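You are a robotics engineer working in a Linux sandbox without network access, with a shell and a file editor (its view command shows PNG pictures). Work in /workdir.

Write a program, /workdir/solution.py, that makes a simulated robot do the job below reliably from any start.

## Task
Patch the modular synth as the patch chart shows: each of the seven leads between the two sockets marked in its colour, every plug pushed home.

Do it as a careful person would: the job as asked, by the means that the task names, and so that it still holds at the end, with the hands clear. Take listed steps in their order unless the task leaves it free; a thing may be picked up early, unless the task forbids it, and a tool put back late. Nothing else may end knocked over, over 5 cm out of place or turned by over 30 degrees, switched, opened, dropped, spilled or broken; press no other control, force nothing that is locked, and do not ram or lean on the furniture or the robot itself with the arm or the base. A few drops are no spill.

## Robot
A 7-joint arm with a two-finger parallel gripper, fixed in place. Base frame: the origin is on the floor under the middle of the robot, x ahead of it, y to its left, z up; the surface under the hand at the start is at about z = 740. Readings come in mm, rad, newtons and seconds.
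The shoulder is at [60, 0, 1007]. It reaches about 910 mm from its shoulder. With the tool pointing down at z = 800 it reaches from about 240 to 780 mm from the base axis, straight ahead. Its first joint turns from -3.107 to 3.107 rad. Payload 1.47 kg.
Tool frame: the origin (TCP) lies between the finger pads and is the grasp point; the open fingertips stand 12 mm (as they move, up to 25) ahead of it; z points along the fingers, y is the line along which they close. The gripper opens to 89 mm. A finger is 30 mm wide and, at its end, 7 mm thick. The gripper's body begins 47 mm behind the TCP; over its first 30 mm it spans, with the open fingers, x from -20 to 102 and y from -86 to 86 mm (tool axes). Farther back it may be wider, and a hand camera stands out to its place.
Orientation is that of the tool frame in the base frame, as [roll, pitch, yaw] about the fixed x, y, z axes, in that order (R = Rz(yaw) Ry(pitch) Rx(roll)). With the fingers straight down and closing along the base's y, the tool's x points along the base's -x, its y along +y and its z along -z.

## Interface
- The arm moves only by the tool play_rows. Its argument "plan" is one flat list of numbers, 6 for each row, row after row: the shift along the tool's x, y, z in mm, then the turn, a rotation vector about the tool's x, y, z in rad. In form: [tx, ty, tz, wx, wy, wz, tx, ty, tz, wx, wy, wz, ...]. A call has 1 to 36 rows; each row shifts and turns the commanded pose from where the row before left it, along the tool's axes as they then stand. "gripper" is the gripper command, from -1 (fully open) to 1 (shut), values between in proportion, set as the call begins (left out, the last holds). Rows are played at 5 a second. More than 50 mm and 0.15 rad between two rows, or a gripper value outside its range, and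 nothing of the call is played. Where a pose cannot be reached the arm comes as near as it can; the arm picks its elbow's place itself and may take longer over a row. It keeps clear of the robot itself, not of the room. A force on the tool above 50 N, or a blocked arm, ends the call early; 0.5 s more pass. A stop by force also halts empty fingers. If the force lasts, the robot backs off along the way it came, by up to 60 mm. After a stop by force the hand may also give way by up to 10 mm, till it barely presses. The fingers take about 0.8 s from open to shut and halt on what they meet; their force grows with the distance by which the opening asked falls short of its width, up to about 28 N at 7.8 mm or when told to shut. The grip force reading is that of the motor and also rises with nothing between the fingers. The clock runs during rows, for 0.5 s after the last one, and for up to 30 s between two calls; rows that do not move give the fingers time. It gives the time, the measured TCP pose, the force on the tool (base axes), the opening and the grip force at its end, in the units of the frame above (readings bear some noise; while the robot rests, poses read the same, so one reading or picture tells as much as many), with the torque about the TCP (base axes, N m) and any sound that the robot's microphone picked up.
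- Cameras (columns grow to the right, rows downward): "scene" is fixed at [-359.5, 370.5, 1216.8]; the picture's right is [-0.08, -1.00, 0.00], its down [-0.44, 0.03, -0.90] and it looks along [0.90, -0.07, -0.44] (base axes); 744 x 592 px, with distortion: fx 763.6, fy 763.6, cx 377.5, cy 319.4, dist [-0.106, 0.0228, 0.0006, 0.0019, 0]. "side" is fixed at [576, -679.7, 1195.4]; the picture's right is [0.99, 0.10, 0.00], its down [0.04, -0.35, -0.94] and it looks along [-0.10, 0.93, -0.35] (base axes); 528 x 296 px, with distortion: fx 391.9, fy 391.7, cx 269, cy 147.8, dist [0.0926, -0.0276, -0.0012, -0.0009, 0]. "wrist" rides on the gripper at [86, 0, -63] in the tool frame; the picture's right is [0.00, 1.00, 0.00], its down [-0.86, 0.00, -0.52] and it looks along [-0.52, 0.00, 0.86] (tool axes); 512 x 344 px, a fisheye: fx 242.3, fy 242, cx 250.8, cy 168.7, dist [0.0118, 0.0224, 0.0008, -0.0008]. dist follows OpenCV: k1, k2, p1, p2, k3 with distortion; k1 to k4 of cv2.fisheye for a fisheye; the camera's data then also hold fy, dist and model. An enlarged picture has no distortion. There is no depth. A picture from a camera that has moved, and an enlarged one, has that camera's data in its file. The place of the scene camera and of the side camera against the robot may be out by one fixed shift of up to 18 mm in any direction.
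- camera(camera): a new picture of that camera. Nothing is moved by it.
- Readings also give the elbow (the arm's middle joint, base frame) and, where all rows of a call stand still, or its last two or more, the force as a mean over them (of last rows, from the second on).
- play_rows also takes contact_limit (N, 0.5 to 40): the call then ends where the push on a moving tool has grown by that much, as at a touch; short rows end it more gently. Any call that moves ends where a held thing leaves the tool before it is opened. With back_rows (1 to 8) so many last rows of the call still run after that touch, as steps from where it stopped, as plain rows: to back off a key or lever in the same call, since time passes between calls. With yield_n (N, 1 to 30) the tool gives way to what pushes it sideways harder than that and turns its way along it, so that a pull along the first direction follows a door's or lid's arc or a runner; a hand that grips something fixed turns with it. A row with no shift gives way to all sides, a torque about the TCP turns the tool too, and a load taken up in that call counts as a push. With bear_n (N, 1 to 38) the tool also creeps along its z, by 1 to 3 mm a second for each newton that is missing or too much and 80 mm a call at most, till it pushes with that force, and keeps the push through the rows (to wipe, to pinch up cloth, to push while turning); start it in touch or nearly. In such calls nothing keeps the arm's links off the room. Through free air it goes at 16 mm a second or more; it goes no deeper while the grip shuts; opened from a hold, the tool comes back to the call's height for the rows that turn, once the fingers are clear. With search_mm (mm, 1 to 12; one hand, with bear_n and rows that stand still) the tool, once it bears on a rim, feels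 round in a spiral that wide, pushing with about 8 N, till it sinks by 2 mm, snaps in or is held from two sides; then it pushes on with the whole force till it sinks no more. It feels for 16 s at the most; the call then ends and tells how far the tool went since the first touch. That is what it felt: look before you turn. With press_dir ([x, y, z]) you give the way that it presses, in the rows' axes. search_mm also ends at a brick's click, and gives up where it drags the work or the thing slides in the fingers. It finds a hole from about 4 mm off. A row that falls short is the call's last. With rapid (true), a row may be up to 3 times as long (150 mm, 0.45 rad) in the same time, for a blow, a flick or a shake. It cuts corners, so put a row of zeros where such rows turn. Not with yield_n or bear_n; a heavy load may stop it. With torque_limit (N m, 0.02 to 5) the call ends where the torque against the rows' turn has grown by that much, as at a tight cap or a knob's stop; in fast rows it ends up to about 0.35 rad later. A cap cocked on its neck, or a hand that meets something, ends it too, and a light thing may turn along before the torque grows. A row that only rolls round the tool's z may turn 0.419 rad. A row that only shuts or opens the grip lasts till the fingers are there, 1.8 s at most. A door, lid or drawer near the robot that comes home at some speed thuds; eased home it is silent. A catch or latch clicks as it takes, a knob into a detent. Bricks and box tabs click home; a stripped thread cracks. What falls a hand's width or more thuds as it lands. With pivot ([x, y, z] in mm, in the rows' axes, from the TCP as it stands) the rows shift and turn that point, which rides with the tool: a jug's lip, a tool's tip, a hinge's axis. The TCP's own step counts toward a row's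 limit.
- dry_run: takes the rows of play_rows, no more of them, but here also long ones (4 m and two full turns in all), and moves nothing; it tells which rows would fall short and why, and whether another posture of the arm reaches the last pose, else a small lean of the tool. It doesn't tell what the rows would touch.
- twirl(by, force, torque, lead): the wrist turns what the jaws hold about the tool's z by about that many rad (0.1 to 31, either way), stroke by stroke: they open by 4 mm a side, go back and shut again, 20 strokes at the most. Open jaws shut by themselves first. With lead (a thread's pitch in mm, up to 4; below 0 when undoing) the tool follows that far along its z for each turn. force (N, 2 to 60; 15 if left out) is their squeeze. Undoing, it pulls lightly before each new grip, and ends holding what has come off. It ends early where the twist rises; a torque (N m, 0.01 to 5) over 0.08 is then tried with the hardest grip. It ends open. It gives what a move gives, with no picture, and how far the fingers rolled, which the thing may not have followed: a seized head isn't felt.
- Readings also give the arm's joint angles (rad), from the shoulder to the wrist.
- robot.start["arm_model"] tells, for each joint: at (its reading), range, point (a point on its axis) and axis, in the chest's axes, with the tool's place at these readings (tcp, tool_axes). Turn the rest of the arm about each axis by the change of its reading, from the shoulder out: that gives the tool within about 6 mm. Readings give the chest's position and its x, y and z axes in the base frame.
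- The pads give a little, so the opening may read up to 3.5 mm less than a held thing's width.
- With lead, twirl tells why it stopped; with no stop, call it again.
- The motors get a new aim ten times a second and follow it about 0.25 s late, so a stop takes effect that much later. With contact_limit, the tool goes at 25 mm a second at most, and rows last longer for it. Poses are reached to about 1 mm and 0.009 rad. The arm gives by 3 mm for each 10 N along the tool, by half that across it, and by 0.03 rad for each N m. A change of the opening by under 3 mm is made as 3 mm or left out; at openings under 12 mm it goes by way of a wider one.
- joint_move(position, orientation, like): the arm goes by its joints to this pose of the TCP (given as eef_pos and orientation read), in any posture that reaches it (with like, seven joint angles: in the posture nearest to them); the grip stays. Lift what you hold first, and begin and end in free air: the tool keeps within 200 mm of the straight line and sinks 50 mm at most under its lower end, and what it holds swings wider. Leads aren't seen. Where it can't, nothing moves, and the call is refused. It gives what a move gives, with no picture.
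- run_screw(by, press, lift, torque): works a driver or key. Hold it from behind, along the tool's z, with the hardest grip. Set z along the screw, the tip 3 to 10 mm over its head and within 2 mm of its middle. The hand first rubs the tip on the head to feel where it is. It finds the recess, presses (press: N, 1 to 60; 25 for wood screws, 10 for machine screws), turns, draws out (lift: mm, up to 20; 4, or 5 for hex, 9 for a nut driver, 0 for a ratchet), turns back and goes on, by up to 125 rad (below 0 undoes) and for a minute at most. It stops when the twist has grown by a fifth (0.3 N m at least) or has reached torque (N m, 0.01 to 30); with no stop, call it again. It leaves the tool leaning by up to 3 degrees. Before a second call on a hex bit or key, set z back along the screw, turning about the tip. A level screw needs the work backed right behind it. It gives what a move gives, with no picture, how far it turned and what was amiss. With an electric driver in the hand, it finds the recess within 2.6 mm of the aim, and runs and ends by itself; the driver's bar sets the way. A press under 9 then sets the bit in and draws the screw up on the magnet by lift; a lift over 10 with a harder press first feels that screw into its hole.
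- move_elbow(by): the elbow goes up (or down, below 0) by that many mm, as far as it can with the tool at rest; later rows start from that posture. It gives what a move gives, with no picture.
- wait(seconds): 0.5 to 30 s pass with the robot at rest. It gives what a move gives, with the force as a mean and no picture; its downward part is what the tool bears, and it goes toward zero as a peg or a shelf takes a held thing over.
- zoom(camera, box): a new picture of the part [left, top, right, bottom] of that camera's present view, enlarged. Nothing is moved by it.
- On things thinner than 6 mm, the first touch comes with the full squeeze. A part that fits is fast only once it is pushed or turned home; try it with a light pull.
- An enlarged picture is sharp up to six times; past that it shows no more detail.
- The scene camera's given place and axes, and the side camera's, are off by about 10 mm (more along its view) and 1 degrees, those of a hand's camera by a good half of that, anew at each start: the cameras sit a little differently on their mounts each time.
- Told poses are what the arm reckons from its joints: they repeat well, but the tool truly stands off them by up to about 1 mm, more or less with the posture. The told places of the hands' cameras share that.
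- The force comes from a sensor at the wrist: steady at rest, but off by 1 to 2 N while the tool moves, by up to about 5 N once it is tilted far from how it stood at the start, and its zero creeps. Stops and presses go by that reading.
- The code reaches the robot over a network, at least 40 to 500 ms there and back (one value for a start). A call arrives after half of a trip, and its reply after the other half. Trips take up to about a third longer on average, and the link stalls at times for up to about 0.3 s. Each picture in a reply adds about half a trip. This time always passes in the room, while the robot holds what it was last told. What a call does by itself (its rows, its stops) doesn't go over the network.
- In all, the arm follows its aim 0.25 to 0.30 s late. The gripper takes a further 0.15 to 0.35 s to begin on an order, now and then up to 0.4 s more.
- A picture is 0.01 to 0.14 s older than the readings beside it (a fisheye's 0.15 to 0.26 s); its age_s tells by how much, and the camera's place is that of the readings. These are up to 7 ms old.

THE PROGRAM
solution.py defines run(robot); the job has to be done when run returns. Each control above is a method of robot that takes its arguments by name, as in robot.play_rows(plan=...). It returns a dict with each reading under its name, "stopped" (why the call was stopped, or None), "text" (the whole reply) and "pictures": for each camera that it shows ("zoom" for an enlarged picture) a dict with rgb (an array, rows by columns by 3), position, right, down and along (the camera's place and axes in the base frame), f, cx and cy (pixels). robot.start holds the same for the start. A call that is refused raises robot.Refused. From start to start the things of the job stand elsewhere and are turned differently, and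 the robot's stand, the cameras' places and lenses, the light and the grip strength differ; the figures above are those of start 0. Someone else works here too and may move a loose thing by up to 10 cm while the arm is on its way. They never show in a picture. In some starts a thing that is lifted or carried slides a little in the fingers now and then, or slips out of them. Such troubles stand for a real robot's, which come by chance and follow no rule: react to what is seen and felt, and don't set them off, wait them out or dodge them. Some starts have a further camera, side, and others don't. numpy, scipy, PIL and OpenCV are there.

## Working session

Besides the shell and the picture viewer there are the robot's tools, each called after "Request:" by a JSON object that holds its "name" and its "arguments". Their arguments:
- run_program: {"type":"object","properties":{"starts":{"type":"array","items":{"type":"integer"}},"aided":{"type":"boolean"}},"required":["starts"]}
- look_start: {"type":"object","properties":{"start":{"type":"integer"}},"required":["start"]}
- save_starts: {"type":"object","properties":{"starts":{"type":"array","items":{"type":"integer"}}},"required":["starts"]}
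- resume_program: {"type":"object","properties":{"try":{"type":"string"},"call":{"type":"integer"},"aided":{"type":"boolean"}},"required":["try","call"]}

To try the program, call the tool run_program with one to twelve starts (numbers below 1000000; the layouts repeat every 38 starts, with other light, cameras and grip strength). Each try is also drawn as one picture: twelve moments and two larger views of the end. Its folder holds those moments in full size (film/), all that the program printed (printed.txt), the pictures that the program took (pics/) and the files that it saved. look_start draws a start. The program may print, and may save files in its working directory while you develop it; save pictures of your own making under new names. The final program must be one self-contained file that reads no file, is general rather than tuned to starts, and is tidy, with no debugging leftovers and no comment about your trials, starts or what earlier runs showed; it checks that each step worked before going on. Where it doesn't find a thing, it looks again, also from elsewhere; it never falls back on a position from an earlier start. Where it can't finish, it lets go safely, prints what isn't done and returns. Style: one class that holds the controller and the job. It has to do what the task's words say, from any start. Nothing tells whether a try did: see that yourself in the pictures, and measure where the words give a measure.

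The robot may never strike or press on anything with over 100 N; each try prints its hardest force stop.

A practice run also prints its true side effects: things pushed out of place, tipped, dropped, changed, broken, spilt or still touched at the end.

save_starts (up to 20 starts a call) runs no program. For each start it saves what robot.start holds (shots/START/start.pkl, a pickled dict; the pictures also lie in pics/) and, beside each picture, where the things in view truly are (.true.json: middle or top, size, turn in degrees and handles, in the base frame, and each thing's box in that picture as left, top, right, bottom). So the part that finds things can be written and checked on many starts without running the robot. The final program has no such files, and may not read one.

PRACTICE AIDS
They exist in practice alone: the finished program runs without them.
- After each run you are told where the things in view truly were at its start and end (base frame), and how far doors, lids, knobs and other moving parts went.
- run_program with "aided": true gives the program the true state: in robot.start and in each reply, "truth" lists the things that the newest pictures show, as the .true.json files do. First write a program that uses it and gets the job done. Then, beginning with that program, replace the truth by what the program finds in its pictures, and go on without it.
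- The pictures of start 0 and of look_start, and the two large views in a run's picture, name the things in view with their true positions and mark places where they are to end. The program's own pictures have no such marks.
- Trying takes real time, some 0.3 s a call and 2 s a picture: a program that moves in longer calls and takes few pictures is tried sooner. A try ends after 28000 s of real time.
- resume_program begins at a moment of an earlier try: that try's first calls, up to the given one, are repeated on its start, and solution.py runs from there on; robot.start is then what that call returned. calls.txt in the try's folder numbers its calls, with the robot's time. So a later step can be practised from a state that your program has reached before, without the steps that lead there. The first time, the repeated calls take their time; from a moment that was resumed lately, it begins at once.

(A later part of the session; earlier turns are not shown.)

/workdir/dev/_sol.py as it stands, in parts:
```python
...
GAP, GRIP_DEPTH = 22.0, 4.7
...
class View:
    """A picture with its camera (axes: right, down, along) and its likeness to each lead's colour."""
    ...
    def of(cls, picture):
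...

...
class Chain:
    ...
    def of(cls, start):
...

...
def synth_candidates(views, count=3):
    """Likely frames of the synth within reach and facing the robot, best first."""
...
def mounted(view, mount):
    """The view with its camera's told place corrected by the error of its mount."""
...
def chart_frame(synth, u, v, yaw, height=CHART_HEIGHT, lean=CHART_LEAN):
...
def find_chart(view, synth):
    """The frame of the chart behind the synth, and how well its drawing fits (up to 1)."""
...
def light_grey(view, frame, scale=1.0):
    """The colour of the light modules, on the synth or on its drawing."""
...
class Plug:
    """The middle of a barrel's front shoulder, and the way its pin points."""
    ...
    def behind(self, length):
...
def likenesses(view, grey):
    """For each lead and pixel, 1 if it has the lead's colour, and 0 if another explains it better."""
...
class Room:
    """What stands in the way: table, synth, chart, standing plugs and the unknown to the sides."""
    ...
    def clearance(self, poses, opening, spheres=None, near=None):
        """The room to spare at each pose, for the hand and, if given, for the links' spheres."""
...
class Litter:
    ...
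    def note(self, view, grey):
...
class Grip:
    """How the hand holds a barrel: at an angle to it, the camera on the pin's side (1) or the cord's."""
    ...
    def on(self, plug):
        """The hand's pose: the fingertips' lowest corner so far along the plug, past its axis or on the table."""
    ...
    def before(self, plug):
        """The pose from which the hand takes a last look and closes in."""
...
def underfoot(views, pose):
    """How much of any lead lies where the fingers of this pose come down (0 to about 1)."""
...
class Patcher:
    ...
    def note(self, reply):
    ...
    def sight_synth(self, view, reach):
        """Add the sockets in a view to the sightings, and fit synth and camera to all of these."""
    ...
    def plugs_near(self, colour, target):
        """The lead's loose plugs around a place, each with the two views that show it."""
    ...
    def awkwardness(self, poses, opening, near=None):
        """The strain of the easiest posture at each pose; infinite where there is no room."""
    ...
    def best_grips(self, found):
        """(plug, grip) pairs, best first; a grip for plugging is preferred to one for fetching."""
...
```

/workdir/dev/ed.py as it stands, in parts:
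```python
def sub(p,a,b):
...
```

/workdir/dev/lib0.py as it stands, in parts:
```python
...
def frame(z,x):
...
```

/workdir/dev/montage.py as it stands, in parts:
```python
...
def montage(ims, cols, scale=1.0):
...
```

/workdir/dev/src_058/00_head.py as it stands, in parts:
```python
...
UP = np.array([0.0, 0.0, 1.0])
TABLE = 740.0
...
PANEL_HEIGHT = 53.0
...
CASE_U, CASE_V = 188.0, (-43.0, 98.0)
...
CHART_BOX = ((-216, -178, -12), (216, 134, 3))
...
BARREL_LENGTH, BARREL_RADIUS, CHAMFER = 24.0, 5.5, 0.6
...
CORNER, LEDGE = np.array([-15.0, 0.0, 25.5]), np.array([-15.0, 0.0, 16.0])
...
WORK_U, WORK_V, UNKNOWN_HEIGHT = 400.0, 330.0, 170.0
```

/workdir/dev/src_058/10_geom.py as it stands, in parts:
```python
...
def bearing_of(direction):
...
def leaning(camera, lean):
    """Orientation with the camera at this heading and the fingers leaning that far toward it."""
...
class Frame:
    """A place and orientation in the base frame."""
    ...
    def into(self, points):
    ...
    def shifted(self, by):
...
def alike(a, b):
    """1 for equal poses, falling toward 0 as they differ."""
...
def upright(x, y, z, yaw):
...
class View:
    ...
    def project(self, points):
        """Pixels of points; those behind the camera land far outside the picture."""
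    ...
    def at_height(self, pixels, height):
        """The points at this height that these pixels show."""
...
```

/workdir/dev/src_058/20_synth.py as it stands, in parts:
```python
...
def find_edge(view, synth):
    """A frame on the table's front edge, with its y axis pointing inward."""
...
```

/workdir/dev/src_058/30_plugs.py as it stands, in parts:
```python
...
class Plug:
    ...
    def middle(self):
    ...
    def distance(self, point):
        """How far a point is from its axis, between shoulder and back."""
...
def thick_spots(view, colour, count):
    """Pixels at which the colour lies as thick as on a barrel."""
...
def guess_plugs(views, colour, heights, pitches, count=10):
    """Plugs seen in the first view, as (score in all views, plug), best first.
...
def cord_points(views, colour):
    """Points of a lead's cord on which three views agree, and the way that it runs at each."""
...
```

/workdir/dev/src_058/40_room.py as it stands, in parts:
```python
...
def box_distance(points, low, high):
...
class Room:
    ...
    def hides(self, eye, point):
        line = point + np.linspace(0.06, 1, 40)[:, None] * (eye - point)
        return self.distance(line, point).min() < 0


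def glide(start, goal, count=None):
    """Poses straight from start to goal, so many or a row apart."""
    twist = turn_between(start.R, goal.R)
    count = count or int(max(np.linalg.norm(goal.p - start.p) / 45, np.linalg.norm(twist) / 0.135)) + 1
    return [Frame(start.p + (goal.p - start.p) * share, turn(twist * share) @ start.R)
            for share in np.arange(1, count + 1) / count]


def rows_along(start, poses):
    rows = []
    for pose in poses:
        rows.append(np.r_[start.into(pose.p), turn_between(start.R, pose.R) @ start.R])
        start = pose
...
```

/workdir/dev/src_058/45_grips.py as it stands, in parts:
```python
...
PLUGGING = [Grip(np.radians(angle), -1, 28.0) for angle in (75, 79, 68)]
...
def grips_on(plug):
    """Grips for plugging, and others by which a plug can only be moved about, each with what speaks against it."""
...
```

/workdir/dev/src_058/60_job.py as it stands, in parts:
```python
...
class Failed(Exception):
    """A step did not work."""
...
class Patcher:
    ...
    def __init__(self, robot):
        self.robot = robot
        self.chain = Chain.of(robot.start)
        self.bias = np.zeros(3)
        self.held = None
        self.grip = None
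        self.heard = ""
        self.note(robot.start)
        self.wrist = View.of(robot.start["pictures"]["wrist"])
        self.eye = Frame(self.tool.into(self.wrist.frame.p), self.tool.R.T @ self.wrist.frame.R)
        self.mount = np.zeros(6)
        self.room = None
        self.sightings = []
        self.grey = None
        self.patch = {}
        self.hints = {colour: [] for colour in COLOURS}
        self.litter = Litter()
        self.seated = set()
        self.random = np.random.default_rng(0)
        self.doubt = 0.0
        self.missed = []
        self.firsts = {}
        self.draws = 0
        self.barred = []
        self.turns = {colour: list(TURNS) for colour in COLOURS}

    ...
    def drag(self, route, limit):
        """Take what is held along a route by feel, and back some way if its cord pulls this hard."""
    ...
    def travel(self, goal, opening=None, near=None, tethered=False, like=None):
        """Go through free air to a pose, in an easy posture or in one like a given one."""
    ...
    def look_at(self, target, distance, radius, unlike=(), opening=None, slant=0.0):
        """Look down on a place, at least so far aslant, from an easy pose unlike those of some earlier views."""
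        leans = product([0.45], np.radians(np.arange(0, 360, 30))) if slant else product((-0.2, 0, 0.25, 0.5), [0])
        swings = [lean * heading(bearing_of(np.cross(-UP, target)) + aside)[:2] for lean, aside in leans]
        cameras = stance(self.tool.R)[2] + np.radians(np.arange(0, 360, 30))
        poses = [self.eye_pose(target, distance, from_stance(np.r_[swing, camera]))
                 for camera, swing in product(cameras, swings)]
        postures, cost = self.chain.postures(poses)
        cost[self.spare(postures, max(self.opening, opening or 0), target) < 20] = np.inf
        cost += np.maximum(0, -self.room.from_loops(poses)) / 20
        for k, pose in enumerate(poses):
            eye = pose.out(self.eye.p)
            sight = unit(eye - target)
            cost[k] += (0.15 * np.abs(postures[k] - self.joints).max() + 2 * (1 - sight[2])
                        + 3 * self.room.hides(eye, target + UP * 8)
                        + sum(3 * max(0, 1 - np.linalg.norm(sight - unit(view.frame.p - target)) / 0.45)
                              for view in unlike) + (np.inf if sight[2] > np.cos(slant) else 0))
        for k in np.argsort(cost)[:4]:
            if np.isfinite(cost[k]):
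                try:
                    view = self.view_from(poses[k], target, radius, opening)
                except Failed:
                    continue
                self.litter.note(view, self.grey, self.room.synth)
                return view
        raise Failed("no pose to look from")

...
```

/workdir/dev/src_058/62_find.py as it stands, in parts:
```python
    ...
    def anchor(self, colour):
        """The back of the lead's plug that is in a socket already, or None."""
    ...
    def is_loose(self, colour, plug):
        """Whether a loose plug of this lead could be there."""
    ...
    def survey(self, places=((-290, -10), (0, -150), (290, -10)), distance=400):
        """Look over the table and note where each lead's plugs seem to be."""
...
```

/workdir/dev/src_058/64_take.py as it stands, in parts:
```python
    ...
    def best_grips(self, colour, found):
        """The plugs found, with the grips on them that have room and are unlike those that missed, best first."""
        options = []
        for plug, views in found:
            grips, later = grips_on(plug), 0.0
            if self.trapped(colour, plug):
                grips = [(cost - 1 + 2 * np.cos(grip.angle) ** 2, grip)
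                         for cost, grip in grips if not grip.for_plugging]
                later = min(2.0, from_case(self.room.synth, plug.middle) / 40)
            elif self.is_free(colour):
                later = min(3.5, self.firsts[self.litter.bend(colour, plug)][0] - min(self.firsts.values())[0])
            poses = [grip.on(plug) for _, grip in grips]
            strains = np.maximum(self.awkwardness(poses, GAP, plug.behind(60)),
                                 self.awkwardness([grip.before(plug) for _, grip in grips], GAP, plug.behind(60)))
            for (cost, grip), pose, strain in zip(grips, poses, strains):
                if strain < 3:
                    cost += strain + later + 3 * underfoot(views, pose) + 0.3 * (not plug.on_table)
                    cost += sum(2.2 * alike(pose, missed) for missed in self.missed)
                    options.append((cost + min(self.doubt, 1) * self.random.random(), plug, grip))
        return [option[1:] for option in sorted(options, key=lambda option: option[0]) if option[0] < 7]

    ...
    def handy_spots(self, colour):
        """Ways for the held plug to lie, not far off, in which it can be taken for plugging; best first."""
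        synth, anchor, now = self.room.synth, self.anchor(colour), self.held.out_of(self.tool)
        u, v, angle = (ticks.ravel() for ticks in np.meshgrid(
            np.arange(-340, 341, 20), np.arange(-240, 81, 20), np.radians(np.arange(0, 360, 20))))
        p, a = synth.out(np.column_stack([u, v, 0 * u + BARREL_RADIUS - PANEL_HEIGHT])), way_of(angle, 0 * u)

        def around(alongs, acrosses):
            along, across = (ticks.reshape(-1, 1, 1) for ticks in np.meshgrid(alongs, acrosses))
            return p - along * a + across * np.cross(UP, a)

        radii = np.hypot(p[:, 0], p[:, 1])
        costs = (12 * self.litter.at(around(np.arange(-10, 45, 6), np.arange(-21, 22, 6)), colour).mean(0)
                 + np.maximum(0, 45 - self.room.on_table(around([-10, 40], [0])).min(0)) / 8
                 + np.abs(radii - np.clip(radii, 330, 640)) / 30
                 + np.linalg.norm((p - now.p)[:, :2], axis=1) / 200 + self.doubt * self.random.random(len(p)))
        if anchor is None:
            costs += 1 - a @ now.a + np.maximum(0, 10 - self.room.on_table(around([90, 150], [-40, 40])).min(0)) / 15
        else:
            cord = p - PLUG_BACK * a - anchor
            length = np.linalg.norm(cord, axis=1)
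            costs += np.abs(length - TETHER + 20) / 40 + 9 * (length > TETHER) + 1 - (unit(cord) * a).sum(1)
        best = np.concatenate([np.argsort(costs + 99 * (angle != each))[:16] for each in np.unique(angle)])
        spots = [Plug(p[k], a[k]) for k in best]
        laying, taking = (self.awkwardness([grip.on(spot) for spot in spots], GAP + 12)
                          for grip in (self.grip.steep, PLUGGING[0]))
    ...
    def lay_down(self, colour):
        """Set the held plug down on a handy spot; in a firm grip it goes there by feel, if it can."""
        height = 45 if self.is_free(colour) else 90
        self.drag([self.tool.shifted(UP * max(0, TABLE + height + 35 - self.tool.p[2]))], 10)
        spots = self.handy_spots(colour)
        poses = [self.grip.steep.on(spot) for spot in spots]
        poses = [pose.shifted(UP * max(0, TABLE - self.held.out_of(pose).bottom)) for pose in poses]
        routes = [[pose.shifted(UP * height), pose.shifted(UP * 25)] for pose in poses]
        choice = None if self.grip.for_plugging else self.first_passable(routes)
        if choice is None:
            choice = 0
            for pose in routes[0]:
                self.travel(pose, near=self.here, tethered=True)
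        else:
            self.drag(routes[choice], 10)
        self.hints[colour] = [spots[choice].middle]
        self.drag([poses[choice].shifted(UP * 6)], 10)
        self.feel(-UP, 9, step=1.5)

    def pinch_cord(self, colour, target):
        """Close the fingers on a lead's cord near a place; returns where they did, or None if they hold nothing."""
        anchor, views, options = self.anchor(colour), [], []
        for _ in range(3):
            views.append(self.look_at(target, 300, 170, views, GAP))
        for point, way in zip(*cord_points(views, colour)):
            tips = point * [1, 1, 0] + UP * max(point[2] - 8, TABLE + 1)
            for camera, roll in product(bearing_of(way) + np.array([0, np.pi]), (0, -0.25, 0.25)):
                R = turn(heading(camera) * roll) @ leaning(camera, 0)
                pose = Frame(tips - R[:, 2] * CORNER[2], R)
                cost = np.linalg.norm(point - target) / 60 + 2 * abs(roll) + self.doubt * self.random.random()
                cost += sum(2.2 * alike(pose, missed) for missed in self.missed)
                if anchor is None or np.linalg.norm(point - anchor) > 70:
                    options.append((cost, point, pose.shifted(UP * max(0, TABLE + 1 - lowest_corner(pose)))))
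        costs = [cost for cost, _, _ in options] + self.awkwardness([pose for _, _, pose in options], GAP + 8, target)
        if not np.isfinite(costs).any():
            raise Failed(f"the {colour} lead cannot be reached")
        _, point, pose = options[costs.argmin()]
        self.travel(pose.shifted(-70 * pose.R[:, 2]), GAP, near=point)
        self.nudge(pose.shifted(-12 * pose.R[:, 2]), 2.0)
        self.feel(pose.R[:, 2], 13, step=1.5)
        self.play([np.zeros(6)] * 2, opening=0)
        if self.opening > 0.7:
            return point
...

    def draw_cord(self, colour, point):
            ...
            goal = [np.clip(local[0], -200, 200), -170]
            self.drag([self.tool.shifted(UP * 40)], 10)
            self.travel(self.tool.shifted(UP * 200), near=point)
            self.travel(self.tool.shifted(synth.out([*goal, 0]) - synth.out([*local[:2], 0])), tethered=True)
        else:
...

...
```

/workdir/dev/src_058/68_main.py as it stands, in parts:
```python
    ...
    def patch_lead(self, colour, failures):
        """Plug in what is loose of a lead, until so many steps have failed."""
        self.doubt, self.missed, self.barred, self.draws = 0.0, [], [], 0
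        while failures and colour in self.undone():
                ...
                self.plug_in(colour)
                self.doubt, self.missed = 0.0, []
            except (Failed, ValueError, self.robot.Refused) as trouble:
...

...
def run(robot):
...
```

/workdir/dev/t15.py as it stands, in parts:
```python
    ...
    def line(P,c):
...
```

```bash
cd /workdir && cat > dev/off.py <<'E'
"""offline Patcher on a run's saved pictures"""
import sys, glob, json, os, pickle, importlib.util, numpy as np, cv2
np.set_printoptions(precision=2, suppress=True, linewidth=200)
src=''.join(open(f).read() for f in sorted(glob.glob('/workdir/src/*.py')))
open('/workdir/dev/_sol.py','w').write(src)
spec=importlib.util.spec_from_file_location('S','/workdir/dev/_sol.py'); S=importlib.util.module_from_spec(spec); sys.modules['S']=S; spec.loader.exec_module(S)
from S import *
PATCH={'red':[(1,1),(1,2)],'purple':[(1,0),(1,5)],'yellow':[(0,1),(1,4)],'green':[(0,4),(1,7)],'blue':[(0,2),(0,5)],'orange':[(0,6),(0,7)],'white':[(0,8),(0,9)]}
def load(f):
    d=json.load(open(f[:-4]+'.json')); d['rgb']=cv2.imread(f)[...,::-1].copy(); return View.of(d)
def num(f): return int(os.path.basename(f).split('_')[0])
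def files(run): return sorted(glob.glob(f'/workdir/runs/{run}/pics/*_zoom.png'),key=num)
class R0:
    Refused=RuntimeError
def make(run,start=None):
    r=R0(); r.start=pickle.load(open(f'/workdir/shots/{start if start is not None else run.split("start")[1]}/start.pkl','rb'))
    j=Patcher(r); fs=files(run); v=load(fs[0]); j.fs={num(f):f for f in fs}
    for guess in synth_candidates([v],2):
        j.room=Room(guess,chart_frame(guess,0,215,0),j.chain.points[0])
        if j.sight_synth(v,60): break
    j.grey=light_grey(v,j.room.synth)
    j.room.chart=find_chart(mounted(load(fs[1]),j.mount),j.room.synth)[0]
    for f in fs[2:7]: j.sight_synth(mounted(load(f),j.mount),30 if len(j.sightings)<3 else 8)
    j.patch=PATCH
    def view(n):
        v=mounted(load(j.fs[n]),j.mount); v.likes=likenesses(v,j.grey); return v
    j.v=view
    j.room.edge=find_edge(view(num(fs[7])),j.room.synth)
    return j
def feed(j,ns):
    it=iter(ns)
    def look(*a,**k):
        v=j.v(next(it)); j.litter.note(v,j.grey,j.room.synth); return v
    j.look_at=look
def P(p): return f'Plug({p.p},{p.a} bottom {p.bottom:.1f})'
def G(x): return f'Grip({np.degrees(x.angle):.0f},{x.side},{x.along:.0f},{np.degrees(x.roll):.0f})'
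E
cat > dev/t60.py <<'E'
import sys; sys.path.insert(0,'/workdir/dev')
from off import *
j=make('058_start176'); print(j.room.synth.p, j.grey, j.chain.points[0])
j.room.plugs=tuple(s for c in ('red','purple','yellow','green') for s in PATCH[c])+((0,5),)
for ns in ((625,628),(649,652),(672,675),(730,733),(966,969)):
    feed(j,ns); found=j.plugs_near('blue',None)
    print(ns,[P(p) for p,_ in found])
    plug,views=found[0]
    for cost,grip in grips_on(plug):
        if grip.for_plugging:
            pose=grip.on(plug)
            print('   ',G(grip),round(cost,2),'clear',j.room.clearance([pose,grip.before(plug)],GAP,near=plug.behind(60)),'strain',j.awkwardness([pose,grip.before(plug)],GAP,plug.behind(60)),'under',round(3*underfoot(views,pose),2))
    print('  ->',[G(g) for _,g in j.best_grips('blue',found)[:4]])
E
python3 dev/t60.py
```

```text
[494.92 -33.67 793.36] [176.03 178.58 171.07] [  60.    0. 1007.]
(625, 628) ['Plug([399.58 -56.28 746.99],[-0.9  -0.44  0.08] bottom 739.7)']
    Grip(75,-1,28,0) 0.0 clear [-11.51   6.71] strain [inf  0.] under 0.08
    Grip(75,-1,28,-8) 0.7 clear [-9.32  3.97] strain [inf  0.] under 0.0
    Grip(75,-1,28,8) 0.7 clear [-6.36  8.82] strain [ inf 0.01] under 0.0
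    Grip(79,-1,28,0) 0.3 clear [-8.81  9.51] strain [inf  0.] under 0.05
    Grip(79,-1,28,-8) 1.0 clear [-7.74  6.69] strain [inf  0.] under 0.1
    Grip(79,-1,28,8) 1.0 clear [-2.04 13.71] strain [ inf 0.01] under 0.07
    Grip(68,-1,28,0) 0.5 clear [-19.35   2.05] strain [ inf 0.01] under 0.0
    Grip(68,-1,28,-8) 1.2 clear [-19.22  -0.57] strain [inf inf] under 0.0
    Grip(68,-1,28,8) 1.2 clear [-19.22   5.78] strain [ inf 0.01] under 0.0
  -> ['Grip(105,1,4,0)', 'Grip(105,-1,4,0)', 'Grip(105,1,11,0)', 'Grip(105,-1,11,0)']
(649, 652) ['Plug([ 372.05 -140.95  745.29],[-0.74 -0.67  0.  ] bottom 739.8)']
    Grip(75,-1,28,0) 0.0 clear [-9.31 10.94] strain [ inf 0.01] under 0.0
    Grip(75,-1,28,-8) 0.7 clear [-7.06 12.37] strain [inf  0.] under 0.0
    Grip(75,-1,28,8) 0.7 clear [-10.07  10.42] strain [ inf 0.02] under 0.0
    Grip(79,-1,28,0) 0.3 clear [-8.7  18.57] strain [ inf 0.01] under 0.0
    Grip(79,-1,28,-8) 1.0 clear [-5.2  17.98] strain [inf  0.] under 0.0
    Grip(79,-1,28,8) 1.0 clear [-9.15 17.98] strain [ inf 0.02] under 0.0
    Grip(68,-1,28,0) 0.5 clear [-15.29  -0.03] strain [inf inf] under 0.0
    Grip(68,-1,28,-8) 1.2 clear [-15.16   1.52] strain [ inf 0.01] under 0.0
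    Grip(68,-1,28,8) 1.2 clear [-14.97  -3.94] strain [inf inf] under 0.0
  -> ['Grip(89,1,27,0)', 'Grip(89,-1,27,0)', 'Grip(75,1,20,0)', 'Grip(105,1,4,0)']
(672, 675) ['Plug([ 374.91 -139.75  745.43],[-0.7  -0.72  0.  ] bottom 739.8)']
    Grip(75,-1,28,0) 0.0 clear [-6.97 10.73] strain [ inf 0.01] under 0.0
    Grip(75,-1,28,-8) 0.7 clear [-7.21 10.21] strain [inf  0.] under 0.0
    Grip(75,-1,28,8) 0.7 clear [-6.76 10.21] strain [ inf 0.02] under 0.0
    Grip(79,-1,28,0) 0.3 clear [-8.9  18.37] strain [ inf 0.01] under 0.0
    Grip(79,-1,28,-8) 1.0 clear [-11.51  17.78] strain [inf  0.] under 0.0
    Grip(79,-1,28,8) 1.0 clear [-6.25 17.78] strain [ inf 0.02] under 0.0
    Grip(68,-1,28,0) 0.5 clear [-15.49  -3.8 ] strain [inf inf] under 0.0
    Grip(68,-1,28,-8) 1.2 clear [-15.36   1.86] strain [ inf 0.01] under 0.0
    Grip(68,-1,28,8) 1.2 clear [-13.41  -2.23] strain [inf inf] under 0.0
  -> ['Grip(89,1,27,0)', 'Grip(89,-1,27,0)', 'Grip(75,1,20,0)', 'Grip(105,1,4,0)']
(730, 733) ['Plug([ 375.09 -141.01  745.32],[-0.68 -0.73  0.  ] bottom 739.8)']
    Grip(75,-1,28,0) 0.0 clear [-7.53 10.8 ] strain [ inf 0.01] under 0.0
    Grip(75,-1,28,-8) 0.7 clear [-7.4  10.29] strain [inf  0.] under 0.0
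    Grip(75,-1,28,8) 0.7 clear [-4.73 12.23] strain [ inf 0.02] under 0.0
    Grip(79,-1,28,0) 0.3 clear [-11.19  18.44] strain [ inf 0.01] under 0.0
    Grip(79,-1,28,-8) 1.0 clear [-9.45 17.85] strain [inf  0.] under 0.0
    Grip(79,-1,28,8) 1.0 clear [-4.02 19.06] strain [ inf 0.02] under 0.0
    Grip(68,-1,28,0) 0.5 clear [-15.42  -3.71] strain [inf inf] under 0.0
    Grip(68,-1,28,-8) 1.2 clear [-15.29  -0.06] strain [inf inf] under 0.0
    Grip(68,-1,28,8) 1.2 clear [-13.34  -2.14] strain [inf inf] under 0.0
  -> ['Grip(89,1,27,0)', 'Grip(89,-1,27,0)', 'Grip(75,1,20,0)', 'Grip(105,1,4,0)']
(966, 969) ['Plug([ 349.06 -133.72  745.25],[-0.76 -0.65  0.  ] bottom 739.7)']
    Grip(75,-1,28,0) 0.0 clear [-6.76 10.93] strain [ inf 0.01] under 0.0
    Grip(75,-1,28,-8) 0.7 clear [-8.25 10.42] strain [inf  0.] under 0.0
    Grip(75,-1,28,8) 0.7 clear [ 1.39 14.31] strain [0.04 0.02] under 0.0
    Grip(79,-1,28,0) 0.3 clear [-3.78 18.56] strain [ inf 0.01] under 0.0
    Grip(79,-1,28,-8) 1.0 clear [-4.02 17.97] strain [inf  0.] under 0.0
    Grip(79,-1,28,8) 1.0 clear [ 4.66 21.87] strain [0.06 0.04] under 0.0
    Grip(68,-1,28,0) 0.5 clear [-15.29  -3.57] strain [inf inf] under 0.0
    Grip(68,-1,28,-8) 1.2 clear [-15.17  -3.95] strain [inf inf] under 0.0
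    Grip(68,-1,28,8) 1.2 clear [-11.27   6.05] strain [ inf 0.02] under 0.0
  -> ['Grip(75,-1,28,8)', 'Grip(79,-1,28,8)', 'Grip(89,1,27,0)', 'Grip(89,-1,27,0)']
```

```bash
cd /workdir && cat > dev/t61.py <<'E'
import sys; sys.path.insert(0,'/workdir/dev')
from off import *
j=make('058_start176'); print('edge',j.room.edge.p,j.room.edge.R[:,1])
for n in (37,41,45,526,529,561,620): j.litter.note(j.v(n),j.grey,j.room.synth)
j.room.plugs=tuple(s for c in ('red','purple','yellow','green') for s in PATCH[c])+((0,5),)
print('anchor',j.anchor('blue'))
for ns in ((625,628),(649,652)):
    feed(j,ns); found=j.plugs_near('blue',None)
    plug,grip=j.best_grips('blue',found)[0]
    j.tool=grip.on(plug); j.held=plug.into(j.tool); j.grip=grip; j.tool=j.tool.shifted(UP*100)
    spots=j.handy_spots('blue')
    for s in spots[:6]:
        poses=[g.on(s) for g in PLUGGING]
        print(P(s),'tether',round(np.linalg.norm(s.back-j.anchor('blue'))),j.room.clearance(poses,GAP),j.awkwardness(poses[:1],GAP+12))
    print()
v=j.v(649); im=v.rgb[...,::-1].copy()
for s in spots[:3]:
    a,b=v.project(s.tip),v.project(s.back); cv2.line(im,tuple(a.astype(int)),tuple(b.astype(int)),(0,0,255),1)
cv2.imwrite('/tmp/m124.png',im)
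E
python3 dev/t61.py; sed -n 634,652p runs/058_start176/calls.txt
```

```text
edge [241.94 -36.38 740.  ] [ 1.    0.01 -0.  ]
anchor [475.61 -51.38 829.36]
Plug([ 316.65 -195.59  745.86],[-0.77 -0.64  0.  ] bottom 740.4) tether 197 [4.8 4.8 3.5] [0.02]
Plug([ 336.86 -215.37  745.86],[-0.77 -0.64  0.  ] bottom 740.4) tether 198 [ 2.38  4.8  -7.14] [0.02]
Plug([ 336.86 -215.37  745.86],[-0.5  -0.87  0.  ] bottom 740.4) tether 198 [4.8 4.8 4.8] [0.03]
Plug([ 316.65 -195.59  745.86],[-0.5  -0.87  0.  ] bottom 740.4) tether 199 [4.8 4.8 4.8] [0.05]
Plug([ 377.07 -234.95  745.86],[-0.17 -0.98  0.  ] bottom 740.4) tether 193 [4.8 4.8 4.8] [0.04]
Plug([353.22 124.82 745.86],[-0.5   0.87  0.  ] bottom 740.4) tether 197 [4.8  4.8  4.15] [0.03]

Plug([ 316.65 -195.59  745.86],[-0.77 -0.64  0.  ] bottom 740.4) tether 197 [4.8 4.8 3.5] [0.02]
Plug([ 336.86 -215.37  745.86],[-0.77 -0.64  0.  ] bottom 740.4) tether 198 [ 2.38  4.8  -7.14] [0.02]
Plug([ 336.86 -215.37  745.86],[-0.5  -0.87  0.  ] bottom 740.4) tether 198 [4.8 4.8 4.8] [0.03]
Plug([ 377.07 -234.95  745.86],[-0.17 -0.98  0.  ] bottom 740.4) tether 193 [4.8 4.8 4.8] [0.04]
Plug([ 336.64 -195.38  745.86],[-0.77 -0.64  0.  ] bottom 740.4) tether 184 [ 2.38  4.8  -7.14] [0.02]
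Plug([ 316.65 -195.59  745.86],[-0.94 -0.34  0.  ] bottom 740.4) tether 200 [ 4.38  4.8  -7.14] [0.01]

634 1230.8 s joint_move
635 1232.0 s play_rows
636 1232.5 s zoom
637 1236.5 s joint_move
638 1237.6 s play_rows
639 1238.1 s zoom
640 1242.3 s joint_move
641 1243.5 s play_rows
642 1243.9 s zoom
643 1245.8 s play_rows
644 1247.2 s play_rows
645 1247.6 s zoom
646 1250.6 s play_rows
647 1251.8 s play_rows
648 1253.9 s play_rows
649 1257.0 s play_rows
650 1259.8 s play_rows
651 1265.1 s play_rows
652 1268.7 s play_rows
```

```bash
cd /workdir && cat > dev/t62.py <<'E'
import sys; sys.path.insert(0,'/workdir/dev')
from off import *
j=make('058_start176'); syn=j.room.synth
j.room.plugs=tuple(s for c in PATCH if c!='white' for s in PATCH[c])
for ns in ((37,41,45),(1163,1166,1170)):
    for n in ns:
        view=j.v(n)
        for level in (TABLE,TABLE+PANEL_HEIGHT):
            for score,plug in guess_plugs([view],'white',[level+BARREL_RADIUS],[0.0],6):
                hidden = j.room.hides(view.frame.p, plug.middle)
                on_top = j.room.distance(plug.middle[None] - UP * 20, plug.middle)[0] < 10
                if score>0.3: print(n,level,round(score,2),syn.into(plug.middle).round(),'loose',j.is_loose('white',plug),'hid',hidden,'top',on_top)
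        print(n,'thick',syn.into(view.at_height(thick_spots(view,'white',12),TABLE+5))[:,:2].round().astype(int).tolist())
    feed(j,ns); j.survey(); print('hints',[syn.into(h).round() for h in j.hints['white']])
for ns in ((1140,1143),(1173,1176,1179),(1182,1185,1188)):
    feed(j,ns); found=j.plugs_near('white',None)
    print(ns,[(syn.into(p.middle).round(),p.a) for p,_ in found])
views=[j.v(n) for n in (1146,1149,1152)]
pts,ways=cord_points(views,'white'); print(len(pts)); 
feed(j,(1140,1143)); found=j.plugs_near('white',None); target=found[0][0].behind(52); print(target)
for k in np.argsort(np.linalg.norm(pts-target,axis=1))[:40:3]:
    point,way=pts[k],ways[k]
    tips = point * [1, 1, 0] + UP * max(point[2] - 8, TABLE + 1); R=leaning(bearing_of(way),0); pose=Frame(tips - R[:, 2] * CORNER[2], R)
    print(point,way,round(np.linalg.norm(point-target)),'under',round(underfoot(views,pose),2))
E
python3 dev/t62.py
```

```text
37 740.0 1.0 [-213. -135.  -48.] loose True hid False top False
37 740.0 1.0 [-228.  -94.  -48.] loose True hid False top False
37 793.0 1.0 [-214. -115.    5.] loose True hid False top False
37 793.0 1.0 [-227.  -79.    5.] loose True hid False top False
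37 thick [[-109, -23], [-222, -91], [-206, -133], [-236, -96], [-222, -138], [-797, -80], [-108, 21], [-13, 98], [-134, 98], [33, 75], [-188, 140], [-164, 94]]
41 740.0 0.95 [-215. -135.  -48.] loose True hid False top False
41 740.0 0.94 [-228.  -93.  -48.] loose True hid False top False
41 740.0 0.79 [-57.  91. -48.] loose False hid True top True
41 740.0 0.56 [154. 115. -48.] loose True hid True top False
41 740.0 0.45 [-178.   32.  -48.] loose False hid True top True
41 793.0 0.94 [-188. -104.    5.] loose True hid False top False
41 793.0 0.92 [-175. -140.    5.] loose True hid False top False
41 793.0 0.67 [144.  74.   5.] loose True hid False top True
41 793.0 0.58 [-40.  57.   5.] loose True hid False top True
41 793.0 0.52 [-144.    8.    5.] loose True hid False top True
41 thick [[-213, -134], [-227, -92], [-58, 89], [-180, 37], [156, 121], [212, 128], [-123, 87], [-123, -9], [-4, -9], [183, -11], [63, -11], [-59, -10]]
45 740.0 0.5 [146. 117. -48.] loose False hid True top True
45 740.0 0.49 [628. 143. -48.] loose False hid True top False
45 740.0 0.39 [ 69. 381. -48.] loose False hid True top True
45 793.0 0.61 [172.  75.   5.] loose True hid False top True
45 793.0 0.55 [579. 101.   5.] loose False hid True top False
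45 793.0 0.47 [106. 299.   5.] loose True hid True top False
45 793.0 0.42 [228. 234.   5.] loose True hid True top False
45 thick [[74, 375], [221, 296], [223, 241], [701, 262], [148, 114], [633, 145], [123, -16], [-94, 114], [153, 251], [103, 313], [150, -17], [220, 128]]
hints [array([-213., -135.,  -48.]), array([144.,  74.,   5.]), array([-40.,  57.,   5.]), array([-144.,    8.,    5.])]
1163 740.0 0.7 [-100.  102.  -48.] loose True hid True top True
1163 740.0 0.65 [181.  76. -48.] loose False hid True top True
1163 740.0 0.61 [-31. 103. -48.] loose True hid True top True
1163 740.0 0.55 [182.  62. -48.] loose False hid True top True
1163 740.0 0.48 [ 85. -21. -48.] loose False hid True top True
1163 740.0 0.44 [ 37. 110. -48.] loose True hid True top False
1163 793.0 0.7 [-100.   73.    5.] loose True hid False top True
1163 793.0 0.6 [142.  51.   5.] loose True hid False top True
1163 793.0 0.6 [142.  41.   5.] loose True hid False top True
1163 793.0 0.56 [ 55. -33.   5.] loose True hid False top True
1163 793.0 0.55 [-41.  73.   5.] loose True hid False top True
1163 793.0 0.53 [17. 82.  5.] loose True hid False top True
1163 thick [[88, -23], [183, 59], [-100, 104], [182, 83], [28, 108], [-31, 108], [-117, 136], [23, 0], [-152, 87], [-247, -133], [-240, -132], [-237, -151]]
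1166 740.0 0.77 [ -3.  15. -48.] loose False hid True top True
1166 740.0 0.65 [ 59. 105. -48.] loose True hid True top True
1166 740.0 0.65 [-59. 104. -48.] loose True hid True top True
1166 740.0 0.64 [-141.  102.  -48.] loose True hid True top True
1166 740.0 0.56 [ 63. -26. -48.] loose False hid True top True
1166 740.0 0.5 [-58. -27. -48.] loose False hid True top True
1166 793.0 0.76 [ 6. 81.  5.] loose True hid False top True
1166 793.0 0.71 [-49.   6.   5.] loose True hid False top True
1166 793.0 0.66 [  6. -33.   5.] loose True hid False top True
1166 793.0 0.62 [-98.  80.   5.] loose True hid False top True
1166 793.0 0.58 [-97. -34.   5.] loose True hid False top True
1166 793.0 0.52 [-171.   78.    5.] loose True hid False top True
1166 thick [[59, -27], [-62, -28], [-144, 100], [58, 103], [-63, 101], [-4, 16], [95, -27], [-26, 103], [-156, 212], [-238, -132], [-63, 72], [-182, 141]]
1170 740.0 0.44 [712. 151. -48.] loose False hid True top False
1170 740.0 0.43 [707. -50. -48.] loose False hid True top False
1170 740.0 0.38 [669. -95. -48.] loose False hid True top False
1170 740.0 0.34 [654.  96. -48.] loose False hid True top False
1170 793.0 0.44 [638. 132.   5.] loose False hid True top False
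1170 793.0 0.44 [630. -43.   5.] loose False hid True top False
1170 793.0 0.44 [593. -80.   5.] loose False hid True top False
1170 793.0 0.42 [582.  82.   5.] loose False hid True top False
1170 thick [[117, -25], [117, 20], [700, -55], [654, 97], [660, -94], [723, 155], [52, 81], [809, 211], [53, -40], [704, 212], [54, -17], [615, -99]]
hints [array([ 6., 81.,  5.]), array([-49.,   6.,   5.]), array([-100.,   73.,    5.]), array([142.,  51.,   5.]), array([ 55., -33.,   5.]), array([-171.,   78.,    5.])]
(1140, 1143) [(array([-217., -144.,  -48.]), array([ 0.34, -0.94, -0.01])), (array([-227., -132.,  -48.]), array([ 0.09, -1.  , -0.  ]))]
(1173, 1176, 1179) []
(1182, 1185, 1188) [(array([ 10., -32.,  10.]), array([-0.05,  0.5 , -0.86]))]
72
[335.15 219.71 745.76]
[335.39 218.17 745.43] [ 0.36 -0.93  0.1 ] 2 under 0.44
[331.92 227.3  745.  ] [ 0.36 -0.93  0.05] 8 under 0.05
[326.89 239.51 744.  ] [ 0.39 -0.92  0.08] 22 under 0.0
[356.16 232.82 745.62] [ 0.08 -1.    0.05] 25 under 0.0
[323.73 247.19 743.88] [ 0.36 -0.93 -0.04] 30 under 0.0
[321.94 251.3  743.69] [ 0.38 -0.92 -0.01] 34 under 0.0
[319.29 257.57 743.7 ] [ 0.44 -0.9   0.08] 41 under 0.0
[316.37 263.94 743.5 ] [ 0.43 -0.9   0.06] 48 under 0.0
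[349.98 276.47 743.38] [ 0.13 -0.99  0.02] 59 under 0.0
[349.6  278.97 743.29] [ 0.13 -0.99  0.04] 61 under 0.0
[306.99 285.51 743.22] [ 0.39 -0.92  0.02] 72 under 0.0
[347.23 296.21 743.39] [ 0.15 -0.99 -0.01] 77 under 0.0
[302.68 296.78 743.17] [ 0.34 -0.94  0.03] 84 under 0.0
[301.08 301.43 743.33] [ 0.37 -0.93  0.06] 89 under 0.0
```

```bash
cd /workdir && grep -n 'likes' src/*.py | cut -c1-170; grep -n -A16 'def plainly_bare' src/*.py; sed -n '/^class View/,/^def /p' src/10_geom.py
```

```text
src/10_geom.py:104:    likes: dict = None
src/20_synth.py:116:            barrel = view.sample(place + np.linspace(4, BARREL_LENGTH, 6)[None, :, None] * UP, view.likes[colour])[0]
src/20_synth.py:127:    return np.min([np.multiply(*view.sample(points, view.likes[colour])) for view in views], 0).max() > 0.6
src/30_plugs.py:64:    likes = {}
src/30_plugs.py:67:        likes[colour] = np.clip(2.5 * shares[k] - 0.7, 0, 1) * np.clip(0.6 + margin / 0.03, 0, 1)
src/30_plugs.py:68:    return likes
src/30_plugs.py:80:        values, valid = view.sample(places[:, None] - s * ways[:, None] + w * side[:, None], view.likes[colour])
src/30_plugs.py:87:    like = view.likes[colour]
src/30_plugs.py:159:    own = view.sample(lines, view.likes[colour])[0]
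src/30_plugs.py:269:    thin = [cv2.morphologyEx(view.likes[colour], cv2.MORPH_TOPHAT, np.ones((25, 25))) for view in views]
src/40_room.py:133:        for colour, like in view.likes.items():
src/45_grips.py:96:    seen = [np.max([view.sample(points[None], like)[0] for like in view.likes.values()], 0) for view in views]
src/60_job.py:225:            view.likes = likenesses(view, self.grey)
src/20_synth.py:110:def plainly_bare(view, synth, patch):
src/20_synth.py-111-    """The sockets of a patch that are seen right in their places, with nothing of their lead's colour over them."""
src/20_synth.py-112-    found, bare = find_sockets(view, synth, 3), set()
src/20_synth.py-113-    for colour, sockets in patch.items():
src/20_synth.py-114-        for socket in set(sockets) & set(found):
src/20_synth.py-115-            place = synth.out(socket_place(socket))
src/20_synth.py-116-            barrel = view.sample(place + np.linspace(4, BARREL_LENGTH, 6)[None, :, None] * UP, view.likes[colour])[0]
src/20_synth.py-117-            if np.linalg.norm(view.at_height(found[socket], place[2]) - place) < 2 and (
src/20_synth.py-118-                    colour == "white" or barrel.mean() < 0.3):
src/20_synth.py-119-                bare.add(socket)
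src/20_synth.py-120-    return bare
src/20_synth.py-121-
src/20_synth.py-122-
src/20_synth.py-123-def lies_across(views, colour, place):
src/20_synth.py-124-    """Whether all views show a lead's cord at the same spot, low over a socket's place."""
src/20_synth.py-125-    x, y, z = np.meshgrid(np.arange(-4, 4.1), np.arange(-4, 4.1), np.arange(0, 12.1))
src/20_synth.py-126-    points = place + np.stack([x, y, z], -1)[np.hypot(x, y) <= 4][None]
class View:
    """A picture with its camera (axes: right, down, along) and its likeness to each lead's colour."""
    rgb: np.ndarray
    frame: Frame
    focal: np.ndarray
    centre: np.ndarray
    dist: np.ndarray = None
    fisheye: bool = False
    likes: dict = None

    @classmethod
    def of(cls, picture):
        R = axes(picture["along"], np.asarray(picture["right"], float))
        return cls(np.asarray(picture["rgb"]), Frame(np.array(picture["position"], float), R),
                   np.array([picture["f"], picture.get("fy", picture["f"])]),
                   np.array([picture["cx"], picture["cy"]]), picture.get("dist"),
                   picture.get("model") == "fisheye")

    def project(self, points):
        """Pixels of points; those behind the camera land far outside the picture."""
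        q = self.frame.into(points)
        ahead = q[..., 2:] > 1.0
        xy = q[..., :2] / np.where(ahead, q[..., 2:], 1.0)
        if self.dist is not None:
            k = self.dist
            r = np.maximum(np.linalg.norm(xy, axis=-1, keepdims=True), 1e-9)
            if self.fisheye:
                t = np.arctan(r)
                xy = xy * t * (1 + k[0] * t ** 2 + k[1] * t ** 4 + k[2] * t ** 6 + k[3] * t ** 8) / r
            else:
                xy = xy * (1 + k[0] * r ** 2 + k[1] * r ** 4)
                ahead = ahead & (r < 1.2)
        return np.where(ahead, xy * self.focal + self.centre, -1e4)

    def rays(self, pixels):
        """Directions of the pixels of an enlarged picture."""
        xy = (np.asarray(pixels, float) - self.centre) / self.focal
        return unit(np.concatenate([xy, np.ones_like(xy[..., :1])], -1)) @ self.frame.R.T

    def at_height(self, pixels, height):
        """The points at this height that these pixels show."""
        rays = self.rays(pixels)
        return self.frame.p + rays * (height - self.frame.p[2]) / rays[..., 2:]

    def holds(self, pixels, margin=0):
        height, width = self.rgb.shape[:2]
        return ((pixels >= margin) & (pixels <= np.array([width, height]) - 1 - margin)).all(-1)

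    def sample(self, points, image=None):
        """The picture's (or this image's) values at a 2-D array of points, and which are in view."""
        pixels = self.project(points).astype(np.float32)
        image = self.rgb.astype(np.float32) if image is None else image
        values = cv2.remap(image, pixels[..., 0], pixels[..., 1], cv2.INTER_LINEAR,
                           borderMode=cv2.BORDER_REPLICATE)
        return values, self.holds(pixels)


def plane_grid(frame, us, vs):
```

```bash
cd /workdir && python3 - <<'E'
import sys; sys.path.insert(0,'/workdir/dev')
from ed import *
sub('src/40_room.py','''        return self.distance(line, point).min() < 0
''','''        return self.distance(line, point).min() < 0

    def dark_ground(self, view):
        """Where white stands out in a view: over the table around the synth, but not before the panel or the chart."""
        rays = view.rays(np.dstack(np.indices(view.rgb.shape[:2])[::-1]))

        def meets(plane, low, high, margin):
            eye, ways = plane.into(view.frame.p), rays @ plane.R
            lengths = eye[2] / np.maximum(-ways[..., 2:], 1e-3)
            return box_distance(eye[:2] + lengths * ways[..., :2], low, high) < margin

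        return (meets(self.synth.shifted(-PANEL_HEIGHT * UP), (-WORK_U, -WORK_V), (WORK_U, WORK_V), 120)
                & ~meets(self.synth, (-CASE_U, CASE_V[0]), (CASE_U, CASE_V[1]), 0)
                & ~meets(self.chart, CHART_BOX[0][:2], CHART_BOX[1][:2], 12))
''')
sub('src/60_job.py','''                self.litter.note(view, self.grey, self.room.synth)
''','''                view.likes["white"] *= self.room.dark_ground(view)
                self.litter.note(view, self.grey, self.room.synth)
''')
sub('src/60_job.py','''        self.missed = []
''','''        self.missed = []
        self.laid = []
''')
sub('src/68_main.py','''self.doubt, self.missed, self.barred, self.draws = 0.0, [], [], 0''','''self.doubt, self.missed, self.laid, self.barred, self.draws = 0.0, [], [], [], 0''')
sub('src/68_main.py','''self.doubt, self.missed = 0.0, []''','''self.doubt, self.missed, self.laid = 0.0, [], []''')
sub('src/64_take.py','''"""Ways for the held plug to lie, not far off, in which it can be taken for plugging; best first."""''',
 '''"""Ways for the held plug to lie, near by but not as before, in which it can be taken for plugging."""''')
sub('src/64_take.py','''        if anchor is None:
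            costs += 1 - a @ now.a''','''        costs += sum(2.5 * np.exp(-(np.linalg.norm(p - spot.p, axis=1) / 70) ** 2) for spot in self.laid)
        if anchor is None:
            costs += 1 - a @ now.a''')
sub('src/64_take.py','''        self.hints[colour] = [spots[choice].middle]
''','''        self.hints[colour] = [spots[choice].middle]
        self.laid.append(spots[choice])
''')
sub('src/64_take.py','''            for camera, roll in product(bearing_of(way) + np.array([0, np.pi]), (0, -0.25, 0.25)):
''','''            upright = leaning(bearing_of(way), 0)
            crowded = underfoot(views, Frame(tips - upright[:, 2] * CORNER[2], upright))
            for camera, roll in product(bearing_of(way) + np.array([0, np.pi]), (0, -0.25, 0.25)):
''')
sub('src/64_take.py','''                cost += sum(2.2 * alike(pose, missed) for missed in self.missed)
                if anchor''','''                cost += 3 * crowded + sum(2.2 * alike(pose, missed) for missed in self.missed)
                if anchor''')
sub('src/64_take.py','''            self.drag([self.tool.shifted(UP * 40)], 10)
            self.travel(self.tool.shifted(UP * 200), near=point)
''','''            self.drag([self.tool.shifted(UP * 110)], 8)
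            self.travel(self.tool.shifted(UP * 130), near=point)
''')
sub('dev/off.py','''v=j.v(next(it)); j.litter''','''v=j.v(next(it)); v.likes['white']*=j.room.dark_ground(v); j.litter''')
E
sed -i 's/upright = leaning(bearing_of(way), 0)/plumb = leaning(bearing_of(way), 0)/; s/Frame(tips - upright\[:, 2\] \* CORNER\[2\], upright)/Frame(tips - plumb[:, 2] * CORNER[2], plumb)/' src/64_take.py
cat > dev/t63.py <<'E'
import sys,time; sys.path.insert(0,'/workdir/dev')
from off import *
from montage import montage
j=make('058_start176'); syn=j.room.synth
j.room.plugs=tuple(s for c in PATCH if c!='white' for s in PATCH[c])
ims=[]
for n in (37,41,45,1163,1166,1170,1173,1182,1214):
    v=j.v(n); t=time.time(); m=j.room.dark_ground(v); dt=time.time()-t
    im=v.rgb[...,::-1].copy(); im[~m]=im[~m]*[0.4,0.4,1]; im[(v.likes['white']*m)>0.5]=(0,255,0); ims.append(im)
print(dt, v.likes['white'].dtype)
cv2.imwrite('/tmp/m124.png',montage(ims,3,0.8))
for ns in ((37,41,45),(1163,1166,1170)):
    feed(j,ns); j.survey(); print('hints',[syn.into(h).round() for h in j.hints['white']])
for ns in ((1140,1143),(1173,1176,1179),(1182,1185,1188),(1223,1226,1229)):
    feed(j,ns); found=j.plugs_near('white',None)
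    print(ns,[(syn.into(p.middle).round(),p.a) for p,_ in found])
feed(j,(1140,1143)); found=j.plugs_near('white',None); target=found[0][0].behind(52)
feed(j,(1146,1149,1152))
def tr(pose,*a,**k): print('pinch at',pose.p,pose.R[:,2],k); raise Failed('x')
j.travel=tr; t=time.time()
try: j.pinch_cord('white',target)
except Failed: print(time.time()-t)
j.room.plugs=tuple(s for c in ('red','purple','yellow','green') for s in PATCH[c])+((0,5),)
feed(j,(649,652)); found=j.plugs_near('blue',None); plug,grip=j.best_grips('blue',found)[0]
j.tool=grip.on(plug); j.held=plug.into(j.tool); j.grip=grip; j.tool=j.tool.shifted(UP*100)
for _ in range(6):
    s=j.handy_spots('blue')[0]; j.laid.append(s); print(P(s),round(np.linalg.norm(s.back-j.anchor('blue'))),j.awkwardness([PLUGGING[0].on(s)],GAP+12))
E
python3 dev/t63.py
```

```text
0.09364748001098633 float32
hints [array([-213., -135.,  -48.]), array([228., 297., -48.])]
hints [array([-218., -145.,  -48.])]
(1140, 1143) [(array([-217., -144.,  -48.]), array([ 0.34, -0.94, -0.01])), (array([-227., -132.,  -48.]), array([ 0.09, -1.  , -0.  ]))]
(1173, 1176, 1179) []
(1182, 1185, 1188) []
(1223, 1226, 1229) []
pinch at [331.17 228.75 836.5 ] [ 0.  0. -1.] {'near': array([331.17, 228.75, 744.56])}
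1.4242708683013916
Plug([ 316.65 -195.59  745.86],[-0.77 -0.64  0.  ] bottom 740.4) 197 [0.02]
Plug([ 397.28 -254.73  745.86],[ 0.17 -0.98  0.  ] bottom 740.4) 206 [0.05]
Plug([333.43 104.61 745.86],[-0.77  0.64  0.  ] bottom 740.4) 194 [0.01]
Plug([315.57 -95.6  745.86],[-0.94 -0.34  0.  ] bottom 740.4) 155 [0.01]
Plug([334.5    4.61 745.86],[-0.77  0.64  0.  ] bottom 740.4) 145 [0.01]
Plug([373.   145.03 745.86],[-0.17  0.98  0.  ] bottom 740.4) 205 [0.04]
```

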